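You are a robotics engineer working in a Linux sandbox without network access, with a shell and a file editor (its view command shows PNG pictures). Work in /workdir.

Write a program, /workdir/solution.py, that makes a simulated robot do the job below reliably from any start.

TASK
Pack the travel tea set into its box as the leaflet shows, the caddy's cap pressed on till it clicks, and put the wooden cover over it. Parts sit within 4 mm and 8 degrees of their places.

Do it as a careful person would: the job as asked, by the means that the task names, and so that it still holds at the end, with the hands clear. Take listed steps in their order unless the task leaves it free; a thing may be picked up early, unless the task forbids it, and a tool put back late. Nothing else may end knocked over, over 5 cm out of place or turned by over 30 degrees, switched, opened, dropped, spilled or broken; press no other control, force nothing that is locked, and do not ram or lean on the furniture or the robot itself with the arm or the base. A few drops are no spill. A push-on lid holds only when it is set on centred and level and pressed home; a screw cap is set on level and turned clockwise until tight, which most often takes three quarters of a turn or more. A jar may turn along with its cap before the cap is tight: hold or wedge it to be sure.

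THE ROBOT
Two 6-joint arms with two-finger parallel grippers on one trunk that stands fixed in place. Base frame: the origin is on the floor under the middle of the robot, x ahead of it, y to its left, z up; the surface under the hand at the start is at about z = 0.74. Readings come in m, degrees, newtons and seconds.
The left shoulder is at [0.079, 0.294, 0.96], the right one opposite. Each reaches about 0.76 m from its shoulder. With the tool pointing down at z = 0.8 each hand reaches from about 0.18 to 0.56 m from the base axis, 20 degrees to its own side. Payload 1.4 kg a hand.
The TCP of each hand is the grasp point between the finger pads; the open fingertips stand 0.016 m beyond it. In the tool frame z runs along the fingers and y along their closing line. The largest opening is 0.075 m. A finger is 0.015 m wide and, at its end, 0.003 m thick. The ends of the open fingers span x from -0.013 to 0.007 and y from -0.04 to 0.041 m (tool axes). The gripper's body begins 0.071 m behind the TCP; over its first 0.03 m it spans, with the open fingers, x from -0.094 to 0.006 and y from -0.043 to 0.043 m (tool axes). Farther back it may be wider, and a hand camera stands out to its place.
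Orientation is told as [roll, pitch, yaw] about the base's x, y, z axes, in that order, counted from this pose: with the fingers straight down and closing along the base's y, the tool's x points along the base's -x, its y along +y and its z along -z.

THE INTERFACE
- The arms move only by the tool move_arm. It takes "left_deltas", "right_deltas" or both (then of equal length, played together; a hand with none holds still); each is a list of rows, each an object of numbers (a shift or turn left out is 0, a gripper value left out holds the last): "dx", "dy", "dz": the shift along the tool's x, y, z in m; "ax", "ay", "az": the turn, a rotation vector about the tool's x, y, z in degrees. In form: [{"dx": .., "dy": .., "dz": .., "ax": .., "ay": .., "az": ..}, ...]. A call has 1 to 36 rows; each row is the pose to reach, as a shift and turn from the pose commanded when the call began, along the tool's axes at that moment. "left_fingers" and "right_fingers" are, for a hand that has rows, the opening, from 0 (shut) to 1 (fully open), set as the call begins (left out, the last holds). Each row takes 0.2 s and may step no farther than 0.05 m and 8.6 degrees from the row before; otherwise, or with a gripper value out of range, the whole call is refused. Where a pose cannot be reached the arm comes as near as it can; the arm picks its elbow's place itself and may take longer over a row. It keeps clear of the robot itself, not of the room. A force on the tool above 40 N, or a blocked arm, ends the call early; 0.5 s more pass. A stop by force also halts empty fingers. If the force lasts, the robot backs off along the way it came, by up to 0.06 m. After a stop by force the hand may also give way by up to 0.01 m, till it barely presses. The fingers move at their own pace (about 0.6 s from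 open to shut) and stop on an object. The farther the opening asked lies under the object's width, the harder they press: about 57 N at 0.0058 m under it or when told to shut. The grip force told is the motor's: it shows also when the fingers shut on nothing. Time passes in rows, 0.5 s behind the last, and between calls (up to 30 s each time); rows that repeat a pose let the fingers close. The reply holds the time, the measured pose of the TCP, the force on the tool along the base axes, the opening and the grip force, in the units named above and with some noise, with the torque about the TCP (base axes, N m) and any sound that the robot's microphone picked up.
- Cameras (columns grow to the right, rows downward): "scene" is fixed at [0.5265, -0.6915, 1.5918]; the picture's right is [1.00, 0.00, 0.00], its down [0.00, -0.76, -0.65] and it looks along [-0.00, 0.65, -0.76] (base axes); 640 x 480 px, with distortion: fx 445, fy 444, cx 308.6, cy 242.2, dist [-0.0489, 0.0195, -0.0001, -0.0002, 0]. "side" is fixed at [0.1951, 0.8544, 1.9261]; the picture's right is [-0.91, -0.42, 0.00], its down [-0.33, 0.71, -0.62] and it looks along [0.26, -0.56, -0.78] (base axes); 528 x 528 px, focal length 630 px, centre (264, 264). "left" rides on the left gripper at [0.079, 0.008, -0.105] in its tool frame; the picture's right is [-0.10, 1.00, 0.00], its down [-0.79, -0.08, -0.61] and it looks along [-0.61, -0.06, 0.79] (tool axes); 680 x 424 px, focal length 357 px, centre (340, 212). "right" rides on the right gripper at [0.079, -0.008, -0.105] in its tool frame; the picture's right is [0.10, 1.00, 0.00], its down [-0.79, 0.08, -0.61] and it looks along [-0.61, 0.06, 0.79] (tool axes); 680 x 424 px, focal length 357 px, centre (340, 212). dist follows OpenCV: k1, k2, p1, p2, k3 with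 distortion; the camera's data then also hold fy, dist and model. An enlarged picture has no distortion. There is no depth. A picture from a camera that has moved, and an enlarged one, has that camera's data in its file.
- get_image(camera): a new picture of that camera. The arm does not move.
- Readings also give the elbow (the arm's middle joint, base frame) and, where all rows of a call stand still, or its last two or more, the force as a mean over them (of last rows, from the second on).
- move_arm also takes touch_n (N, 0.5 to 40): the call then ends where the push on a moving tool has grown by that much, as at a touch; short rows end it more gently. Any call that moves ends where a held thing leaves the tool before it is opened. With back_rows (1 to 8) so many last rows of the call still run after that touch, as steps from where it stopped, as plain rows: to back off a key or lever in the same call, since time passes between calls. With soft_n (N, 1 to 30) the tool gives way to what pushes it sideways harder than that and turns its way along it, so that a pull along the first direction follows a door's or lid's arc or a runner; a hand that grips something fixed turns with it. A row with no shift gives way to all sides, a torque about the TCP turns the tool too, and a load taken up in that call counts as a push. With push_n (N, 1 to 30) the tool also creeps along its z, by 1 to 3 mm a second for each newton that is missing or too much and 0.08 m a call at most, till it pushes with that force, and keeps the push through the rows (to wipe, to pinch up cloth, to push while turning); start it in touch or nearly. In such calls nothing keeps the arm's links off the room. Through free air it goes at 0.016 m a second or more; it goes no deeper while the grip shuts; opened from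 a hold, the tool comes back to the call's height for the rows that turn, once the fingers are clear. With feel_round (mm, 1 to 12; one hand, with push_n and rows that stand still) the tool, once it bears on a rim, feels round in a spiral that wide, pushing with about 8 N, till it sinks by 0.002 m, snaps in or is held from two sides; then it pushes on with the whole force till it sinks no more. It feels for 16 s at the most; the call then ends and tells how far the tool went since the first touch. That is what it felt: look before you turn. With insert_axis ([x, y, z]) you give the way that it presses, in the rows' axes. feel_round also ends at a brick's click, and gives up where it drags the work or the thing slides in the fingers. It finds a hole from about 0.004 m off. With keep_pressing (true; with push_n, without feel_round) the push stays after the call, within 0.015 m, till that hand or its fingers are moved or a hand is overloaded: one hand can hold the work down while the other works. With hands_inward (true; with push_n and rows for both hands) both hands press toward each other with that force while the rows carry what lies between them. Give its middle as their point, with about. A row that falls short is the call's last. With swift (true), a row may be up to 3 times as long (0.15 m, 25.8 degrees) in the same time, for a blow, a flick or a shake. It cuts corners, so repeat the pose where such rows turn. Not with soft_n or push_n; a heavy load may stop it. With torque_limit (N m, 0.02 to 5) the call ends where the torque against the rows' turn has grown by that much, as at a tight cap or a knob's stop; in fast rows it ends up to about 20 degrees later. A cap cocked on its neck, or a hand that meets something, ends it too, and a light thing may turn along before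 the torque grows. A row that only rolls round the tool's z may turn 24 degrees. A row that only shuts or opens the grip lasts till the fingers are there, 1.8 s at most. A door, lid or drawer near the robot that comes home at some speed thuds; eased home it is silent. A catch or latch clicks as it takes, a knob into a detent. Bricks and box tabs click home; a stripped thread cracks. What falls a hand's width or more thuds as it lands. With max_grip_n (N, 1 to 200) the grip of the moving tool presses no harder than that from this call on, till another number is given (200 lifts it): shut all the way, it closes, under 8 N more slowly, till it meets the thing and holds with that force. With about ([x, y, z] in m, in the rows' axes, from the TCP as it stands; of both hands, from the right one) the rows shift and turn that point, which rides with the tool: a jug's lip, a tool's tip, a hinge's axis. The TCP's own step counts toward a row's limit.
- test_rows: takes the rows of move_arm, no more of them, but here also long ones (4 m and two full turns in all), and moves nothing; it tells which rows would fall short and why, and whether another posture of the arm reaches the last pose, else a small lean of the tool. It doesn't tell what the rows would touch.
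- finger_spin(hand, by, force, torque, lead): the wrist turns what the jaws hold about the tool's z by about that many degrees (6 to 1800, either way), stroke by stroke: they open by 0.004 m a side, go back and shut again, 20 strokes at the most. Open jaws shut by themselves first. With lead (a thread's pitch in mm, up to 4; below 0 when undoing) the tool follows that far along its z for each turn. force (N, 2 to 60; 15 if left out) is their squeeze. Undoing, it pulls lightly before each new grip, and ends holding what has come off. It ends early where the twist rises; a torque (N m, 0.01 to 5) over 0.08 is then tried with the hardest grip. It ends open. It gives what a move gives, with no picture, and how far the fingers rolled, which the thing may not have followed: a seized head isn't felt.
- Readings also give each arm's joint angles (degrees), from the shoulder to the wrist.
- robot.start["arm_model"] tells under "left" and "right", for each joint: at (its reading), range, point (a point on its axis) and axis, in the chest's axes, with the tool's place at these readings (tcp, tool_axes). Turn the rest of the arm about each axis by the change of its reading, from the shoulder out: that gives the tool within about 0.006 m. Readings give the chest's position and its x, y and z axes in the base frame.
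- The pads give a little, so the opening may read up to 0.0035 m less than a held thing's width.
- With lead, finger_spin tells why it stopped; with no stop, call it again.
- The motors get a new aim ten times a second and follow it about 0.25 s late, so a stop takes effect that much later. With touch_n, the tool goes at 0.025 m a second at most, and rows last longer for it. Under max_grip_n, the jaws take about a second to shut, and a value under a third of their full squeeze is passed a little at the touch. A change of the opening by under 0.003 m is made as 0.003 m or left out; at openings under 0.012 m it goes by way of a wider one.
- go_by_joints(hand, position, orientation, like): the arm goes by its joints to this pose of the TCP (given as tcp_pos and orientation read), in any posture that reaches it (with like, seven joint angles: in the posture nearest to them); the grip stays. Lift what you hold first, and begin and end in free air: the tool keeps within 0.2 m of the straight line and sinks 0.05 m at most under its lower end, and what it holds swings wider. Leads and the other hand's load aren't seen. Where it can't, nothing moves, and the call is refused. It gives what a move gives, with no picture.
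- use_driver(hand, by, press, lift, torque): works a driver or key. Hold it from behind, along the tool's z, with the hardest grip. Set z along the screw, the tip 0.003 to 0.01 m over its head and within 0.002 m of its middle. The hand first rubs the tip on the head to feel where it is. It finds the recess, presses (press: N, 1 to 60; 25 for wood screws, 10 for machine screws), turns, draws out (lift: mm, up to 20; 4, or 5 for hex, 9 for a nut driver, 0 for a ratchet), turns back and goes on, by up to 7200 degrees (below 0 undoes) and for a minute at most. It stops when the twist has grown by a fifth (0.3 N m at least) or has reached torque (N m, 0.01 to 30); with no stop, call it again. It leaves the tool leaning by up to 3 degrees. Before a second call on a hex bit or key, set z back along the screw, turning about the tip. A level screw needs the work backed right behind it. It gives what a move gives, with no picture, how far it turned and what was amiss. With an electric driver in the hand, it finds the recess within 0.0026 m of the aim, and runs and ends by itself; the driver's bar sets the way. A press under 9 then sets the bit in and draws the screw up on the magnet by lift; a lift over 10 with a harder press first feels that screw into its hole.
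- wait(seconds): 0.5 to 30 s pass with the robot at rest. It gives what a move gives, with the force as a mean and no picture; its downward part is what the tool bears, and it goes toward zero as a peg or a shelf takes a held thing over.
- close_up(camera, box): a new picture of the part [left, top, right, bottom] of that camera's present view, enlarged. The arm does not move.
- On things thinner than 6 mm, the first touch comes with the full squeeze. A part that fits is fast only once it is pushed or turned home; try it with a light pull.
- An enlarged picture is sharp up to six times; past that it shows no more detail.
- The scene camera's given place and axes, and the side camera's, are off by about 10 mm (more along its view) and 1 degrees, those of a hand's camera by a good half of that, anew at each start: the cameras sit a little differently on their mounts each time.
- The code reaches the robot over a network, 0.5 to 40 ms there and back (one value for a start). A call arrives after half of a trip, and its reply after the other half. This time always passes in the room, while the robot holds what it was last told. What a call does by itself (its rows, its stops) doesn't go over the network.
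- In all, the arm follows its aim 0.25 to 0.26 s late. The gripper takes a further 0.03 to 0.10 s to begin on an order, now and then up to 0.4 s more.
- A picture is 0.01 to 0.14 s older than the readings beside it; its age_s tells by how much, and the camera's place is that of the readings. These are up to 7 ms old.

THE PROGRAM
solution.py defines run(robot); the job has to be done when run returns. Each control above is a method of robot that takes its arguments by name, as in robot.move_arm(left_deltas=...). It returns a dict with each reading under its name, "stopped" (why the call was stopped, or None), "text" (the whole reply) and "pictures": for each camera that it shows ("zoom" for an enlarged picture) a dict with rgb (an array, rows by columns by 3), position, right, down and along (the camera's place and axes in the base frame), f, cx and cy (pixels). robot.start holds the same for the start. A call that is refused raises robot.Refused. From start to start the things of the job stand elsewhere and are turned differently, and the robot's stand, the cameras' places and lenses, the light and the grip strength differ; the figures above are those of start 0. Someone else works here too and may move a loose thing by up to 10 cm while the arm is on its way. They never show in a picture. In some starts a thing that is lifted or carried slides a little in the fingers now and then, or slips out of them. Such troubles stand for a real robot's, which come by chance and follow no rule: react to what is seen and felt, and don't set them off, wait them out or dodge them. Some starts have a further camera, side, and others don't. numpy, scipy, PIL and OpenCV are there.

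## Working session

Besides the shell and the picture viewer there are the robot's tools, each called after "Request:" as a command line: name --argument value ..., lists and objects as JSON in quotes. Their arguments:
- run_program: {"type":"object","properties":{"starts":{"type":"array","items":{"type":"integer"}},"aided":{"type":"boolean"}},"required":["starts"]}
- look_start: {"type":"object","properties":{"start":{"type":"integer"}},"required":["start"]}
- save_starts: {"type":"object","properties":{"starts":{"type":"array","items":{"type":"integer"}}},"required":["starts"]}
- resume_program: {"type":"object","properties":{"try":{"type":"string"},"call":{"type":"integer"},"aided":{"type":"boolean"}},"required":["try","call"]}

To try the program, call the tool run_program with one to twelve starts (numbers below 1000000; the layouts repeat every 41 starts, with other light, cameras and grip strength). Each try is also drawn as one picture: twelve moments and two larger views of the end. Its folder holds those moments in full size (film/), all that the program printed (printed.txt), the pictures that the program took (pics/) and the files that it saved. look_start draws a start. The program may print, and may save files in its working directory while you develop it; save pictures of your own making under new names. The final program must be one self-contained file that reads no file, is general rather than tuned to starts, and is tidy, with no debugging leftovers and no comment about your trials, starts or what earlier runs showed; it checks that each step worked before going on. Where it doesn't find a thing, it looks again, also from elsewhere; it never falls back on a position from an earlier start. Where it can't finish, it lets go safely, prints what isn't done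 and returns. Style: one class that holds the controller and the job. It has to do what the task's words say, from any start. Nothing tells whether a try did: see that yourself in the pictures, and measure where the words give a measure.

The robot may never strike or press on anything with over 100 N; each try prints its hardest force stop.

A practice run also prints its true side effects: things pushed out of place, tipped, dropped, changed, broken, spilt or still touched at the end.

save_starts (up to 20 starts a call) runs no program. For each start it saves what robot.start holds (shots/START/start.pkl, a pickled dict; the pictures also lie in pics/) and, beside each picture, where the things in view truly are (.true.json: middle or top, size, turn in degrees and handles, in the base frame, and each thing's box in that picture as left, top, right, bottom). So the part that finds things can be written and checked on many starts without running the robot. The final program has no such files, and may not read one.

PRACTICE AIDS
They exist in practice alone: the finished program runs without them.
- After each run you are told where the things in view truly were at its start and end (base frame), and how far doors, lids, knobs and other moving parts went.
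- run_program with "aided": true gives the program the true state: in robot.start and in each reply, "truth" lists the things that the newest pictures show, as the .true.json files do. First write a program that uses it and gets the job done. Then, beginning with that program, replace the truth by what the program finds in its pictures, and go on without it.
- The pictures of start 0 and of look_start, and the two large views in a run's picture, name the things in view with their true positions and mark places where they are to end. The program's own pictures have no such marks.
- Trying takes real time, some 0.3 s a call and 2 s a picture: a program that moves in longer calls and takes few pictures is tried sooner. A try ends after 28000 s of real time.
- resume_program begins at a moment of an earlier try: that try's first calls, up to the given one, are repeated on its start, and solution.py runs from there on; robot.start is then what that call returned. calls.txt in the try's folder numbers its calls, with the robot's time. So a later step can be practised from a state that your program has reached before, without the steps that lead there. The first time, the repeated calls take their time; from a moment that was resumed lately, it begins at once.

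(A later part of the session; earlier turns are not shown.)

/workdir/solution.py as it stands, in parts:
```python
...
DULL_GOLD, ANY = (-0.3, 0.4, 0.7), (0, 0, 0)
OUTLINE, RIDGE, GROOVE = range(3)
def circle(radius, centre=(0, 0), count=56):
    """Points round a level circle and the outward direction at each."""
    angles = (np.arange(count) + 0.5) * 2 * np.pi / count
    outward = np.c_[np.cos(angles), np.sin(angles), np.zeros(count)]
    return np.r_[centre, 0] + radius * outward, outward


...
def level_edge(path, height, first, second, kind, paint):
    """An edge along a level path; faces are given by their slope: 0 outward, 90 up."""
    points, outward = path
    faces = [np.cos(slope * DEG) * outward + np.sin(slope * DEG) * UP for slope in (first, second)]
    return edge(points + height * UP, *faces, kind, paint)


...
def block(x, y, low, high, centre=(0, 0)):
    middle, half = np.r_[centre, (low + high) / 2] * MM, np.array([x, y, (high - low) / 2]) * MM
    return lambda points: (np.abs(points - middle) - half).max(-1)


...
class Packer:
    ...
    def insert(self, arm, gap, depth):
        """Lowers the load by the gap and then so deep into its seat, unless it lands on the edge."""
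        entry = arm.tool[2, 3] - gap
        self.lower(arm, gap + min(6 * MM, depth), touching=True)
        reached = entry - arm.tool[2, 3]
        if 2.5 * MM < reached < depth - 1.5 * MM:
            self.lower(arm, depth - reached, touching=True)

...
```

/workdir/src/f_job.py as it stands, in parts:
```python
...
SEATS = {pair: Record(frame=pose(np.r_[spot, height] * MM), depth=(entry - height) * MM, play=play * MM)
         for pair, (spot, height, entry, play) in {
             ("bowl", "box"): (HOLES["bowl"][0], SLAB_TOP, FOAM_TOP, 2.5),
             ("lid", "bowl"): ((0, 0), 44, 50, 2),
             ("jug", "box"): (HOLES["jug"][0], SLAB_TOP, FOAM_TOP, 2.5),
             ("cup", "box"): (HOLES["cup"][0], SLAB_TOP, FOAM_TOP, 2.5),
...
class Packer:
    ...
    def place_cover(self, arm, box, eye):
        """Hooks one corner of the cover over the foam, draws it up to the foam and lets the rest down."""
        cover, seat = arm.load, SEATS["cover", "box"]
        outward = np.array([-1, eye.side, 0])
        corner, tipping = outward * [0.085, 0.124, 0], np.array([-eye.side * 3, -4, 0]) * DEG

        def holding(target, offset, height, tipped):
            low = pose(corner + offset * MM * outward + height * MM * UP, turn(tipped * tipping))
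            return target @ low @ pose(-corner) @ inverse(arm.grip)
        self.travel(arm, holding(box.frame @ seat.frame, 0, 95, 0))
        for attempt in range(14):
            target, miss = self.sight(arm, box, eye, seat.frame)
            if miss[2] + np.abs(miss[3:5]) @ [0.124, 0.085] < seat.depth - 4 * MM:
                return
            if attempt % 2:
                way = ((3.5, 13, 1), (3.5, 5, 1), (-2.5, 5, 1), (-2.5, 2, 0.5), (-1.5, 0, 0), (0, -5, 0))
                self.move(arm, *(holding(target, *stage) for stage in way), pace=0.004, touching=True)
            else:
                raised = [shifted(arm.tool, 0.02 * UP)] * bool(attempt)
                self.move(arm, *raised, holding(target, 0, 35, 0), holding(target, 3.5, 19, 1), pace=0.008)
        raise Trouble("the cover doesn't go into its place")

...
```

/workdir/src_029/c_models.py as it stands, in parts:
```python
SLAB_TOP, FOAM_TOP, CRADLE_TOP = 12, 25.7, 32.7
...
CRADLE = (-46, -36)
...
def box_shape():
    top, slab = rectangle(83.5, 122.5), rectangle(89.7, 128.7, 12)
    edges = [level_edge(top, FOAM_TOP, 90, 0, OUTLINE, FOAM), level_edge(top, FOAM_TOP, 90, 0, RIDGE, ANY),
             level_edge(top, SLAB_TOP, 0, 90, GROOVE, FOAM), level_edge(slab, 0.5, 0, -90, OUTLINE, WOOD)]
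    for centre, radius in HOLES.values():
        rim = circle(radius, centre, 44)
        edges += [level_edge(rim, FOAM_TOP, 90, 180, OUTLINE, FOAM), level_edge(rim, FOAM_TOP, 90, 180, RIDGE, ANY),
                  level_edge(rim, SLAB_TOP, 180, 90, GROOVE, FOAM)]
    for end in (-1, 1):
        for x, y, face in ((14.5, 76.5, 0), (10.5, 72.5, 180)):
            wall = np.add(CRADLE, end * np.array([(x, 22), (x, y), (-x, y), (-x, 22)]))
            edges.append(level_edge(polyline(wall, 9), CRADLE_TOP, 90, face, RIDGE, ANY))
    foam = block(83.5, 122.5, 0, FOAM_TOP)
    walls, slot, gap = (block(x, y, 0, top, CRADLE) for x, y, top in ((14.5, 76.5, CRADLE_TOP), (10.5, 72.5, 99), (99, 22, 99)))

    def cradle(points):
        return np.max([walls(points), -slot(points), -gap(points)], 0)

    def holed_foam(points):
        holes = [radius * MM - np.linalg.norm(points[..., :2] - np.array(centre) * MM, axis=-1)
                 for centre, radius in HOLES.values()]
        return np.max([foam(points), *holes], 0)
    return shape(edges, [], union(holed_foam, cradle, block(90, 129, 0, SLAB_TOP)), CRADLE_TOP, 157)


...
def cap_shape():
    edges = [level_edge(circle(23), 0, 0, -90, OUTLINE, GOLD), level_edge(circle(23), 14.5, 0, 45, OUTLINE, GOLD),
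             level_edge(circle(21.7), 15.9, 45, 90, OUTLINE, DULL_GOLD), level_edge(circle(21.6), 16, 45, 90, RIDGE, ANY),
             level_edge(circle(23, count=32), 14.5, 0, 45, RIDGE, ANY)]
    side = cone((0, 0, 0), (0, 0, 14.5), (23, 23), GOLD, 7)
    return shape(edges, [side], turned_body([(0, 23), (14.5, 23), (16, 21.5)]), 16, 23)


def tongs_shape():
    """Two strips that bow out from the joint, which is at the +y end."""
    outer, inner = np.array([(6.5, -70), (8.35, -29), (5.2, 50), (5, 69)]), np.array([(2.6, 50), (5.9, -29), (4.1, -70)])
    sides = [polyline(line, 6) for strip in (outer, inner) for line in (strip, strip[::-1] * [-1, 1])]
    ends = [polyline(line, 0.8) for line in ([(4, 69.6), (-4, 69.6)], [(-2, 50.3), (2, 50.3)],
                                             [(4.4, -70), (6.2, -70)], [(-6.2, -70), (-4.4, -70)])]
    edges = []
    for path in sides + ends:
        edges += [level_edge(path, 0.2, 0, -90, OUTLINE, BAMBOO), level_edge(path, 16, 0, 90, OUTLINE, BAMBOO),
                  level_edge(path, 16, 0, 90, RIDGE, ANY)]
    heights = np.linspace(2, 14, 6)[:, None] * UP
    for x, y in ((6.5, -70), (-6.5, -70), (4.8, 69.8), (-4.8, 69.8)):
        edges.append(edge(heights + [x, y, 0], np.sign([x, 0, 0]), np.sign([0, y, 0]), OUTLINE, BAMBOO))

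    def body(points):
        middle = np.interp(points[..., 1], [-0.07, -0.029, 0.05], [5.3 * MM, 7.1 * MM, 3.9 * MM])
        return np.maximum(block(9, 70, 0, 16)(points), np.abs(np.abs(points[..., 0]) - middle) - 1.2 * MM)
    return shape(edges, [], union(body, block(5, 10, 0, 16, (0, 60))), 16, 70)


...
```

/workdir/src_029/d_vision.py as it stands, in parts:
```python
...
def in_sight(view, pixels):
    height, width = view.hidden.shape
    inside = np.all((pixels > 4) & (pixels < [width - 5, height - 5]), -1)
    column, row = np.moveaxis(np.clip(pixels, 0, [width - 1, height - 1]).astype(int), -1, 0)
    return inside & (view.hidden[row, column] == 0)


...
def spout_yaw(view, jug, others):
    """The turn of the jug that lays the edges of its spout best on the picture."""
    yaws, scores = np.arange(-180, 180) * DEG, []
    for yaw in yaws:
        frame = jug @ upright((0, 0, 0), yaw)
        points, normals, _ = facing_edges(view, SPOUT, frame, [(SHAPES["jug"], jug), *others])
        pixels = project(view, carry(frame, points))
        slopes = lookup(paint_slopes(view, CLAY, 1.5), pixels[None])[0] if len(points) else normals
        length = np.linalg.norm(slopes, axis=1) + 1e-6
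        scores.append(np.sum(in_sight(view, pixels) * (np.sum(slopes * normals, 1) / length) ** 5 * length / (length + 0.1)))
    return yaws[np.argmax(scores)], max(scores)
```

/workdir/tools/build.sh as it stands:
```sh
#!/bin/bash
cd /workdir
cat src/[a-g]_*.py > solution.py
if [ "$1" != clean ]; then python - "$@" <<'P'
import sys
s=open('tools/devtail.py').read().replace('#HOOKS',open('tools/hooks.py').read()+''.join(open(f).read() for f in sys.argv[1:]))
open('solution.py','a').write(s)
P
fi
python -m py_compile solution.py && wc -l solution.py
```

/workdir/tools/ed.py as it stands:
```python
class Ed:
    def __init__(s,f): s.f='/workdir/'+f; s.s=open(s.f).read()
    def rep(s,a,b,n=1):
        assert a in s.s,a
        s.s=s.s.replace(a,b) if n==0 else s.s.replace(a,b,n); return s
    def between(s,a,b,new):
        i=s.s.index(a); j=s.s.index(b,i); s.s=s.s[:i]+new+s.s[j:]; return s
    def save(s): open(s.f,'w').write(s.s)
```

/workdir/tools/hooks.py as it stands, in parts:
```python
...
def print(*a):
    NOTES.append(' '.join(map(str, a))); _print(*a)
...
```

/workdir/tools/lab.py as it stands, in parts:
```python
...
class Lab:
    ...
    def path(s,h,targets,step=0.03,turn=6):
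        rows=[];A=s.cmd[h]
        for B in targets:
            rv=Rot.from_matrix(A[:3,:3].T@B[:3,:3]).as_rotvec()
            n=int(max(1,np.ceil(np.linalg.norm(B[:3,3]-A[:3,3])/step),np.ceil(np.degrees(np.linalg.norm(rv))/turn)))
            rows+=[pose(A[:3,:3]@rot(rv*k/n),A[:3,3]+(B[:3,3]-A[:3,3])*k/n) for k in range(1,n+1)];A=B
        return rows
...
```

```bash
cd /workdir; cat > /tmp/e.py <<'E'
import sys
sys.path.insert(0,'tools')
from ed import Ed
e=Ed('src/c_models.py')
e.rep("""    walls, slot, gap = (block(x, y, 0, top, CRADLE) for x, y, top in ((14.5, 76.5, CRADLE_TOP), (10.5, 72.5, 99), (99, 22, 99)))
""","""    walls = block(14.5, 76.5, 0, CRADLE_TOP, CRADLE)
    slot, gap = block(10.5, 72.5, 0, 99, CRADLE), block(99, 22, 0, 99, CRADLE)
""")
e.rep("""             level_edge(circle(21.7), 15.9, 45, 90, OUTLINE, DULL_GOLD), level_edge(circle(21.6), 16, 45, 90, RIDGE, ANY),
             level_edge(circle(23, count=32), 14.5, 0, 45, RIDGE, ANY)]
""","""             level_edge(circle(21.7), 15.9, 45, 90, OUTLINE, DULL_GOLD),
             level_edge(circle(21.6), 16, 45, 90, RIDGE, ANY),
             level_edge(circle(23, count=32), 14.5, 0, 45, RIDGE, ANY)]
""")
e.rep("""    outer, inner = np.array([(6.5, -70), (8.35, -29), (5.2, 50), (5, 69)]), np.array([(2.6, 50), (5.9, -29), (4.1, -70)])
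""","""    outer = np.array([(6.5, -70), (8.35, -29), (5.2, 50), (5, 69)])
    inner = np.array([(2.6, 50), (5.9, -29), (4.1, -70)])
""")
e.save()
e=Ed('src/d_vision.py')
e.rep("""        scores.append(np.sum(in_sight(view, pixels) * (np.sum(slopes * normals, 1) / length) ** 5 * length / (length + 0.1)))
""","""        cosine = np.sum(slopes * normals, 1) / length
        scores.append(np.sum(in_sight(view, pixels) * cosine ** 5 * length / (length + 0.1)))
""")
e.save()
E
python /tmp/e.py; tools/build.sh clean; awk 'length>120 {print FILENAME": "FNR": "length}' solution.py
python - <<'E'
import ast,re,collections
s=open('/workdir/solution.py').read()
t=ast.parse(s)
names=collections.Counter(re.findall(r'[A-Za-z_]\w*',s))
for n in ast.walk(t):
    if isinstance(n,(ast.FunctionDef,ast.ClassDef)) and names[n.name]<2: print('unused def',n.name)
    if isinstance(n,ast.Name) and isinstance(n.ctx,ast.Store) and names[n.id]<2: print('unused name',n.id,n.lineno)
    if isinstance(n,ast.Attribute) and isinstance(n.ctx,ast.Store) and names[n.attr]<2: print('unused attr',n.attr,n.lineno)
for f in ast.walk(t):
    if isinstance(f,ast.FunctionDef):
        loads={n.id for n in ast.walk(f) if isinstance(n,ast.Name) and isinstance(n.ctx,ast.Load)}
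        stores={n.id for n in ast.walk(f) if isinstance(n,ast.Name) and isinstance(n.ctx,ast.Store)}|{a.arg for a in f.args.args}
        for x in stores-loads-{'_','self'}: print('unused local',f.name,x)
E
cat tools/devtail.py; cat tools/hooks.py; ls runs
```

```text
1666 solution.py
unused local place_cover cover


# ======== development wrapper ========
import pickle, time
np.set_printoptions(precision=2, suppress=True, linewidth=200)
LOG = []; STATES = {}; RESUME = None
class Spy:
    def __init__(s, r): s.r = r; s.start = r.start; s.Refused = r.Refused; s.n = 0; s.truth = r.start.get('truth'); s.t = 0; s.seen_text = set()
    def __getattr__(s, name):
        f = getattr(s.r, name)
        def call(**kw):
            out = f(**kw); s.n += 1; s.t = out.get('t', s.t)
            if out.get('truth'): s.truth = out['truth']
            extra = [l for l in out['text'].split('\n') if l and not l.startswith(('t:', 'left_', 'right_', 'chest', 'picture', 'Picture', 'left joints allow', 'right joints allow', 'stops so far'))]
            if name in ('move_arm', 'go_by_joints') and ((extra and 'snap' not in extra[0]) or out['stopped'] or name != 'move_arm'): print(f'   [{s.n}] !!', name, [l[:150] for l in extra])
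            LOG.append(dict(what='call', n=s.n, name=name, kw={k: v for k, v in kw.items() if 'deltas' not in k}, out={k: v for k, v in out.items() if k not in ('pictures',)}))
            return out
        return call
_fit = fit
def fit(views, model, frame, sigma, others=(), reaches=(9, 6, 4, 3, 2.5), expected=None):
    m = _fit(views, model, frame, sigma, others, reaches, expected)
    kind = {id(v): k for k, v in SHAPES.items()}
    LOG.append(dict(what='fit', n=getattr(views[0], 'n', 0), kind=kind.get(id(model)), start=frame, sigma=sigma, others=[(kind.get(id(a)), b) for a, b in others], reaches=reaches, expected=expected, match=m))
    return m
class Dev(Packer):
    def say(self, *a): print(f'[{self.robot.n}]', *a)
    def advance(self):
        idx = lambda t: None if t is None else self.things.index(t)
        STATES[self.robot.n] = pickle.dumps(dict(things=[(t.kind, t.frame, t.home, idx(t.base)) for t in self.things], arms=[{k: v for k, v in vars(a).items() if k != 'load'} for a in self.arms], spots=self.spots, pictures={h: {k: v for k, v in p.items()} for h, p in self.robot.start['pictures'].items() if h in ('left', 'right')} if not STATES else None, arm_model=self.robot.start['arm_model']))
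        self.say('step', (self.next_step() or 'check')[0])
        super().advance()
    def look(self, arm, zoom=None, times=3):
        v = super().look(arm, zoom, times); v.n = self.robot.n
        LOG.append(dict(what='view', n=v.n, hand=arm.hand, zoom=zoom is not None, camera=v.camera, focal=v.focal, centre=v.centre, tool=arm.tool, width=arm.width, angles=arm.angles, command=arm.command,
                        things=[(t.kind, t.frame) for t in self.things], box=self.box.frame, truth=self.robot.truth, grip=arm.grip, load=arm.load and arm.load.kind))
        return v
    def drive(self, arm, path, *a, **k):
        before = arm.angles - arm.slack; sag = arm.sag
        try: return super().drive(arm, path, *a, **k)
        finally:
            goal = true_tools(arm.chain, path[-1], arm.errors)[0]
            LOG.append(dict(what='drive', n=self.robot.n, hand=arm.hand, before=before, path=np.array(path), after=arm.angles - arm.slack, lag=arm.command - arm.angles, sag=sag, miss=arm.tool[:3, 3] - goal[:3, 3]))
    def true(self, kind, near=None):
        ts = [t for t in (self.robot.truth or []) if t['name'] == NAMES[kind]]
        if near is not None: ts.sort(key=lambda t: np.linalg.norm(np.array(t['centre']) - near[:3, 3]))
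        return ts[0] if ts else None
    def versus(self, kind, frame):
        t = self.true(kind, frame)
        if not t: return ''
        return f"true-belief {(np.r_[t['centre'][:2], t['foot_top_z'][0]] - frame[:3, 3]) / MM} tilt {t['tilt']} yaw {t['yaw'] + 90 - yaw_of(frame) / DEG:.1f}"
NAMES = dict(cup='green china cup', bowl='green brewing bowl', jug='brown sharing jug', lid='green bowl lid', caddy='red tea caddy', cap='gold caddy cap', tongs='bamboo cup tongs', box='tea set box', cover='wooden box cover')
#HOOKS
def run(robot):
    t0 = time.time(); spy = Spy(robot)
    if RESUME:
        old = pickle.load(open(f'/workdir/runs/{RESUME[0]}/dev.pkl', 'rb')); st = pickle.loads(old['states'][RESUME[1]])
        spy.start = {**old['start'], **robot.start, 'pictures': pickle.loads(old['states'][min(old['states'])])['pictures']}; spy.n = RESUME[1]
    p = Dev(spy)
    if RESUME:
        p.things = [Thing(k, f) for k, f, _, _ in st['things']]; p.box = p.things[0]; p.spots = st['spots']
        for t, (_, _, h, b) in zip(p.things, st['things']): t.home, t.base, t.checked = h, None if b is None else p.things[b], True
        for a, d in zip(p.arms, st['arms']): vars(a).update(d)
        p.calibrate = lambda: None
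    try: p.run()
    finally:
        print('real', round(time.time() - t0), 'cpu', round(time.process_time()), 'sim', p.robot.t, 'calls', p.robot.n)
        for e in LOG:
            if e['what'] == 'fit': e['match'] = vars(e['match'])
        pickle.dump(dict(log=LOG, states=STATES, arms=[{k: v for k, v in vars(a).items() if k not in ('load', 'chain', 'home')} for a in p.arms], start={k: v for k, v in spy.start.items() if k != 'pictures'}), open('dev.pkl', 'wb'))
NOTES = []
def note(self, *a): NOTES.append(f'[{self.robot.n}] ' + ' '.join(map(str, a)))
Dev.say = note
_print = print
def print(*a):
    NOTES.append(' '.join(map(str, a))); _print(*a)
def _calibrate(self):
    Packer.calibrate(self)
    out = []
    for arm in self.arms:
        own = [s for s in self.sightings if s.arm is arm]
        e = pose_errors(self.box.frame @ np.array([s.tool for s in own]), true_tools(arm.chain, [s.angles for s in own], arm.errors))
        out.append(f"{arm.hand} {len(own)} rms {np.sqrt((e[:, :3] ** 2).sum(1).mean()) / MM:.1f}")
    self.say('calibrated', *out, self.versus('box', self.box.frame))
Dev.calibrate = _calibrate
def _pick(self, arm, thing, hold):
    n = self.robot.n
    Packer.pick(self, arm, thing, hold)
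    self.say('picked', thing.kind, arm.hand, f"tilt {np.degrees(np.arccos(-arm.tool[2, 2])):.0f} w {arm.width / MM:.1f} calls {self.robot.n - n}", (difference(inverse(hold), arm.grip) / np.repeat([MM, DEG], 3)).round(1))
Dev.pick = _pick
def _deliver(self, arm, base, eye):
    n = self.robot.n
    try: Packer.deliver(self, arm, base, eye)
    finally: self.say('placed calls', self.robot.n - n)
Dev.deliver = _deliver
def _sight(self, arm, base, eye, spot):
    g = arm.grip
    r = Packer.sight(self, arm, base, eye, spot); u = np.repeat([MM, DEG], 3)
    self.say('  miss', (r[1] / u).round(1), 'grip', (difference(g, arm.grip) / u).round(1), 'sag', (arm.sag / DEG).round(1))
    return r
Dev.sight = _sight
def _seated(self, view, thing):
    v = Packer.seated(self, view, thing)
    seat = thing.base.frame @ SEATS[thing.kind, thing.base.kind].frame
    self.say('seated', thing.kind, v, (difference(seat, thing.frame) / np.repeat([MM, DEG], 3)).round(1))
    return v
Dev.seated = _seated
def _recover(self):
    _print(f'  (at call {self.robot.n})'); Packer.recover(self)
Dev.recover = _recover
def verdict(truth):
    by = lambda k: sorted([t for t in truth if t['name'] == NAMES[k]], key=lambda t: t['centre'][2])
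    b = by('box')[0]; B = upright(b['centre'][:2] + [0.74], np.radians(b['yaw'] + 90)); out = []; ok = True
    want = dict(bowl=[(40, 78, 37)], lid=[(40, 78, 70)], jug=[(40, -2, 43)], cup=[(-43, 82, 28 + 10 * k) for k in range(4)], caddy=[(40, -83, 42)], cap=[(40, -83, 71)], tongs=[(-46, -36, 34)], cover=[(0, 0, 72.5)])
    for k, ws in want.items():
        if len(by(k)) < len(ws): out.append(k + ' unseen'); ok = False
        for t, w in zip(by(k), ws):
            d = carry(inverse(B), t['centre']) / MM - w; yaw = (t['yaw'] - b['yaw'] + 180) % 360 - 180 if k in KEYED else 0
            bad = np.hypot(*d[:2]) > 4 or abs(d[2]) > 1.6 or t['tilt'] > 5 or abs(yaw) > 6; ok &= not bad
            if bad or np.hypot(*d[:2]) > 3.2 or abs(yaw) > 3: out.append(f"{k} {d.round(1)} tilt {t['tilt']} yaw {yaw}")
    return ('OK ' if ok else 'FAIL ') + '; '.join(out)
def _run(self):
    try: Packer.run(self)
    finally:
        if self.robot.truth:
            self.robot.r.get_image; t = self.robot.r.get_image(camera='scene').get('truth'); print('VERDICT', verdict(t))
        open('notes.txt', 'w').write('\n'.join(NOTES) + '\n')
Dev.run = _run
003_start3
004_start3
005_start14
005_start2
006_start12
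006_start23
007_start1
007_start5
008_start1
008_start8
009_start8
009_start9
010_start0
010_start2
010_start4
010_start6
011_start0
011_start2
012_start0
012_start2
013_start0
014_start0
015_start0
016_start0
017_start0
018_start0
019_start0
020_start0
021_start0
022_start1
022_start15
022_start3
022_start4
022_start6
022_start7
023_start6
024_start6
025_start0
025_start1
025_start10
025_start11
025_start12
025_start13
025_start14
025_start2
025_start5
025_start6
025_start8
025_start9
026_start9
027_start5
028_start9
029_start11
029_start17
029_start18
029_start19
029_start20
029_start24
029_start27
029_start31
029_start32
029_start36
029_start37
029_start39
030_start16
030_start17
030_start18
030_start20
030_start21
030_start22
030_start23
030_start24
030_start25
030_start26
030_start28
030_start29
```

```bash
cd /workdir; cat > /tmp/e.py <<'E'
import sys
sys.path.insert(0,'tools')
from ed import Ed
e=Ed('src/f_job.py')
e.rep("""        cover, seat = arm.load, SEATS["cover", "box"]
        outward = np""","""        seat = SEATS["cover", "box"]
        outward = np""")
e.save()
E
python /tmp/e.py; tools/build.sh
```

```text
1793 solution.py
```

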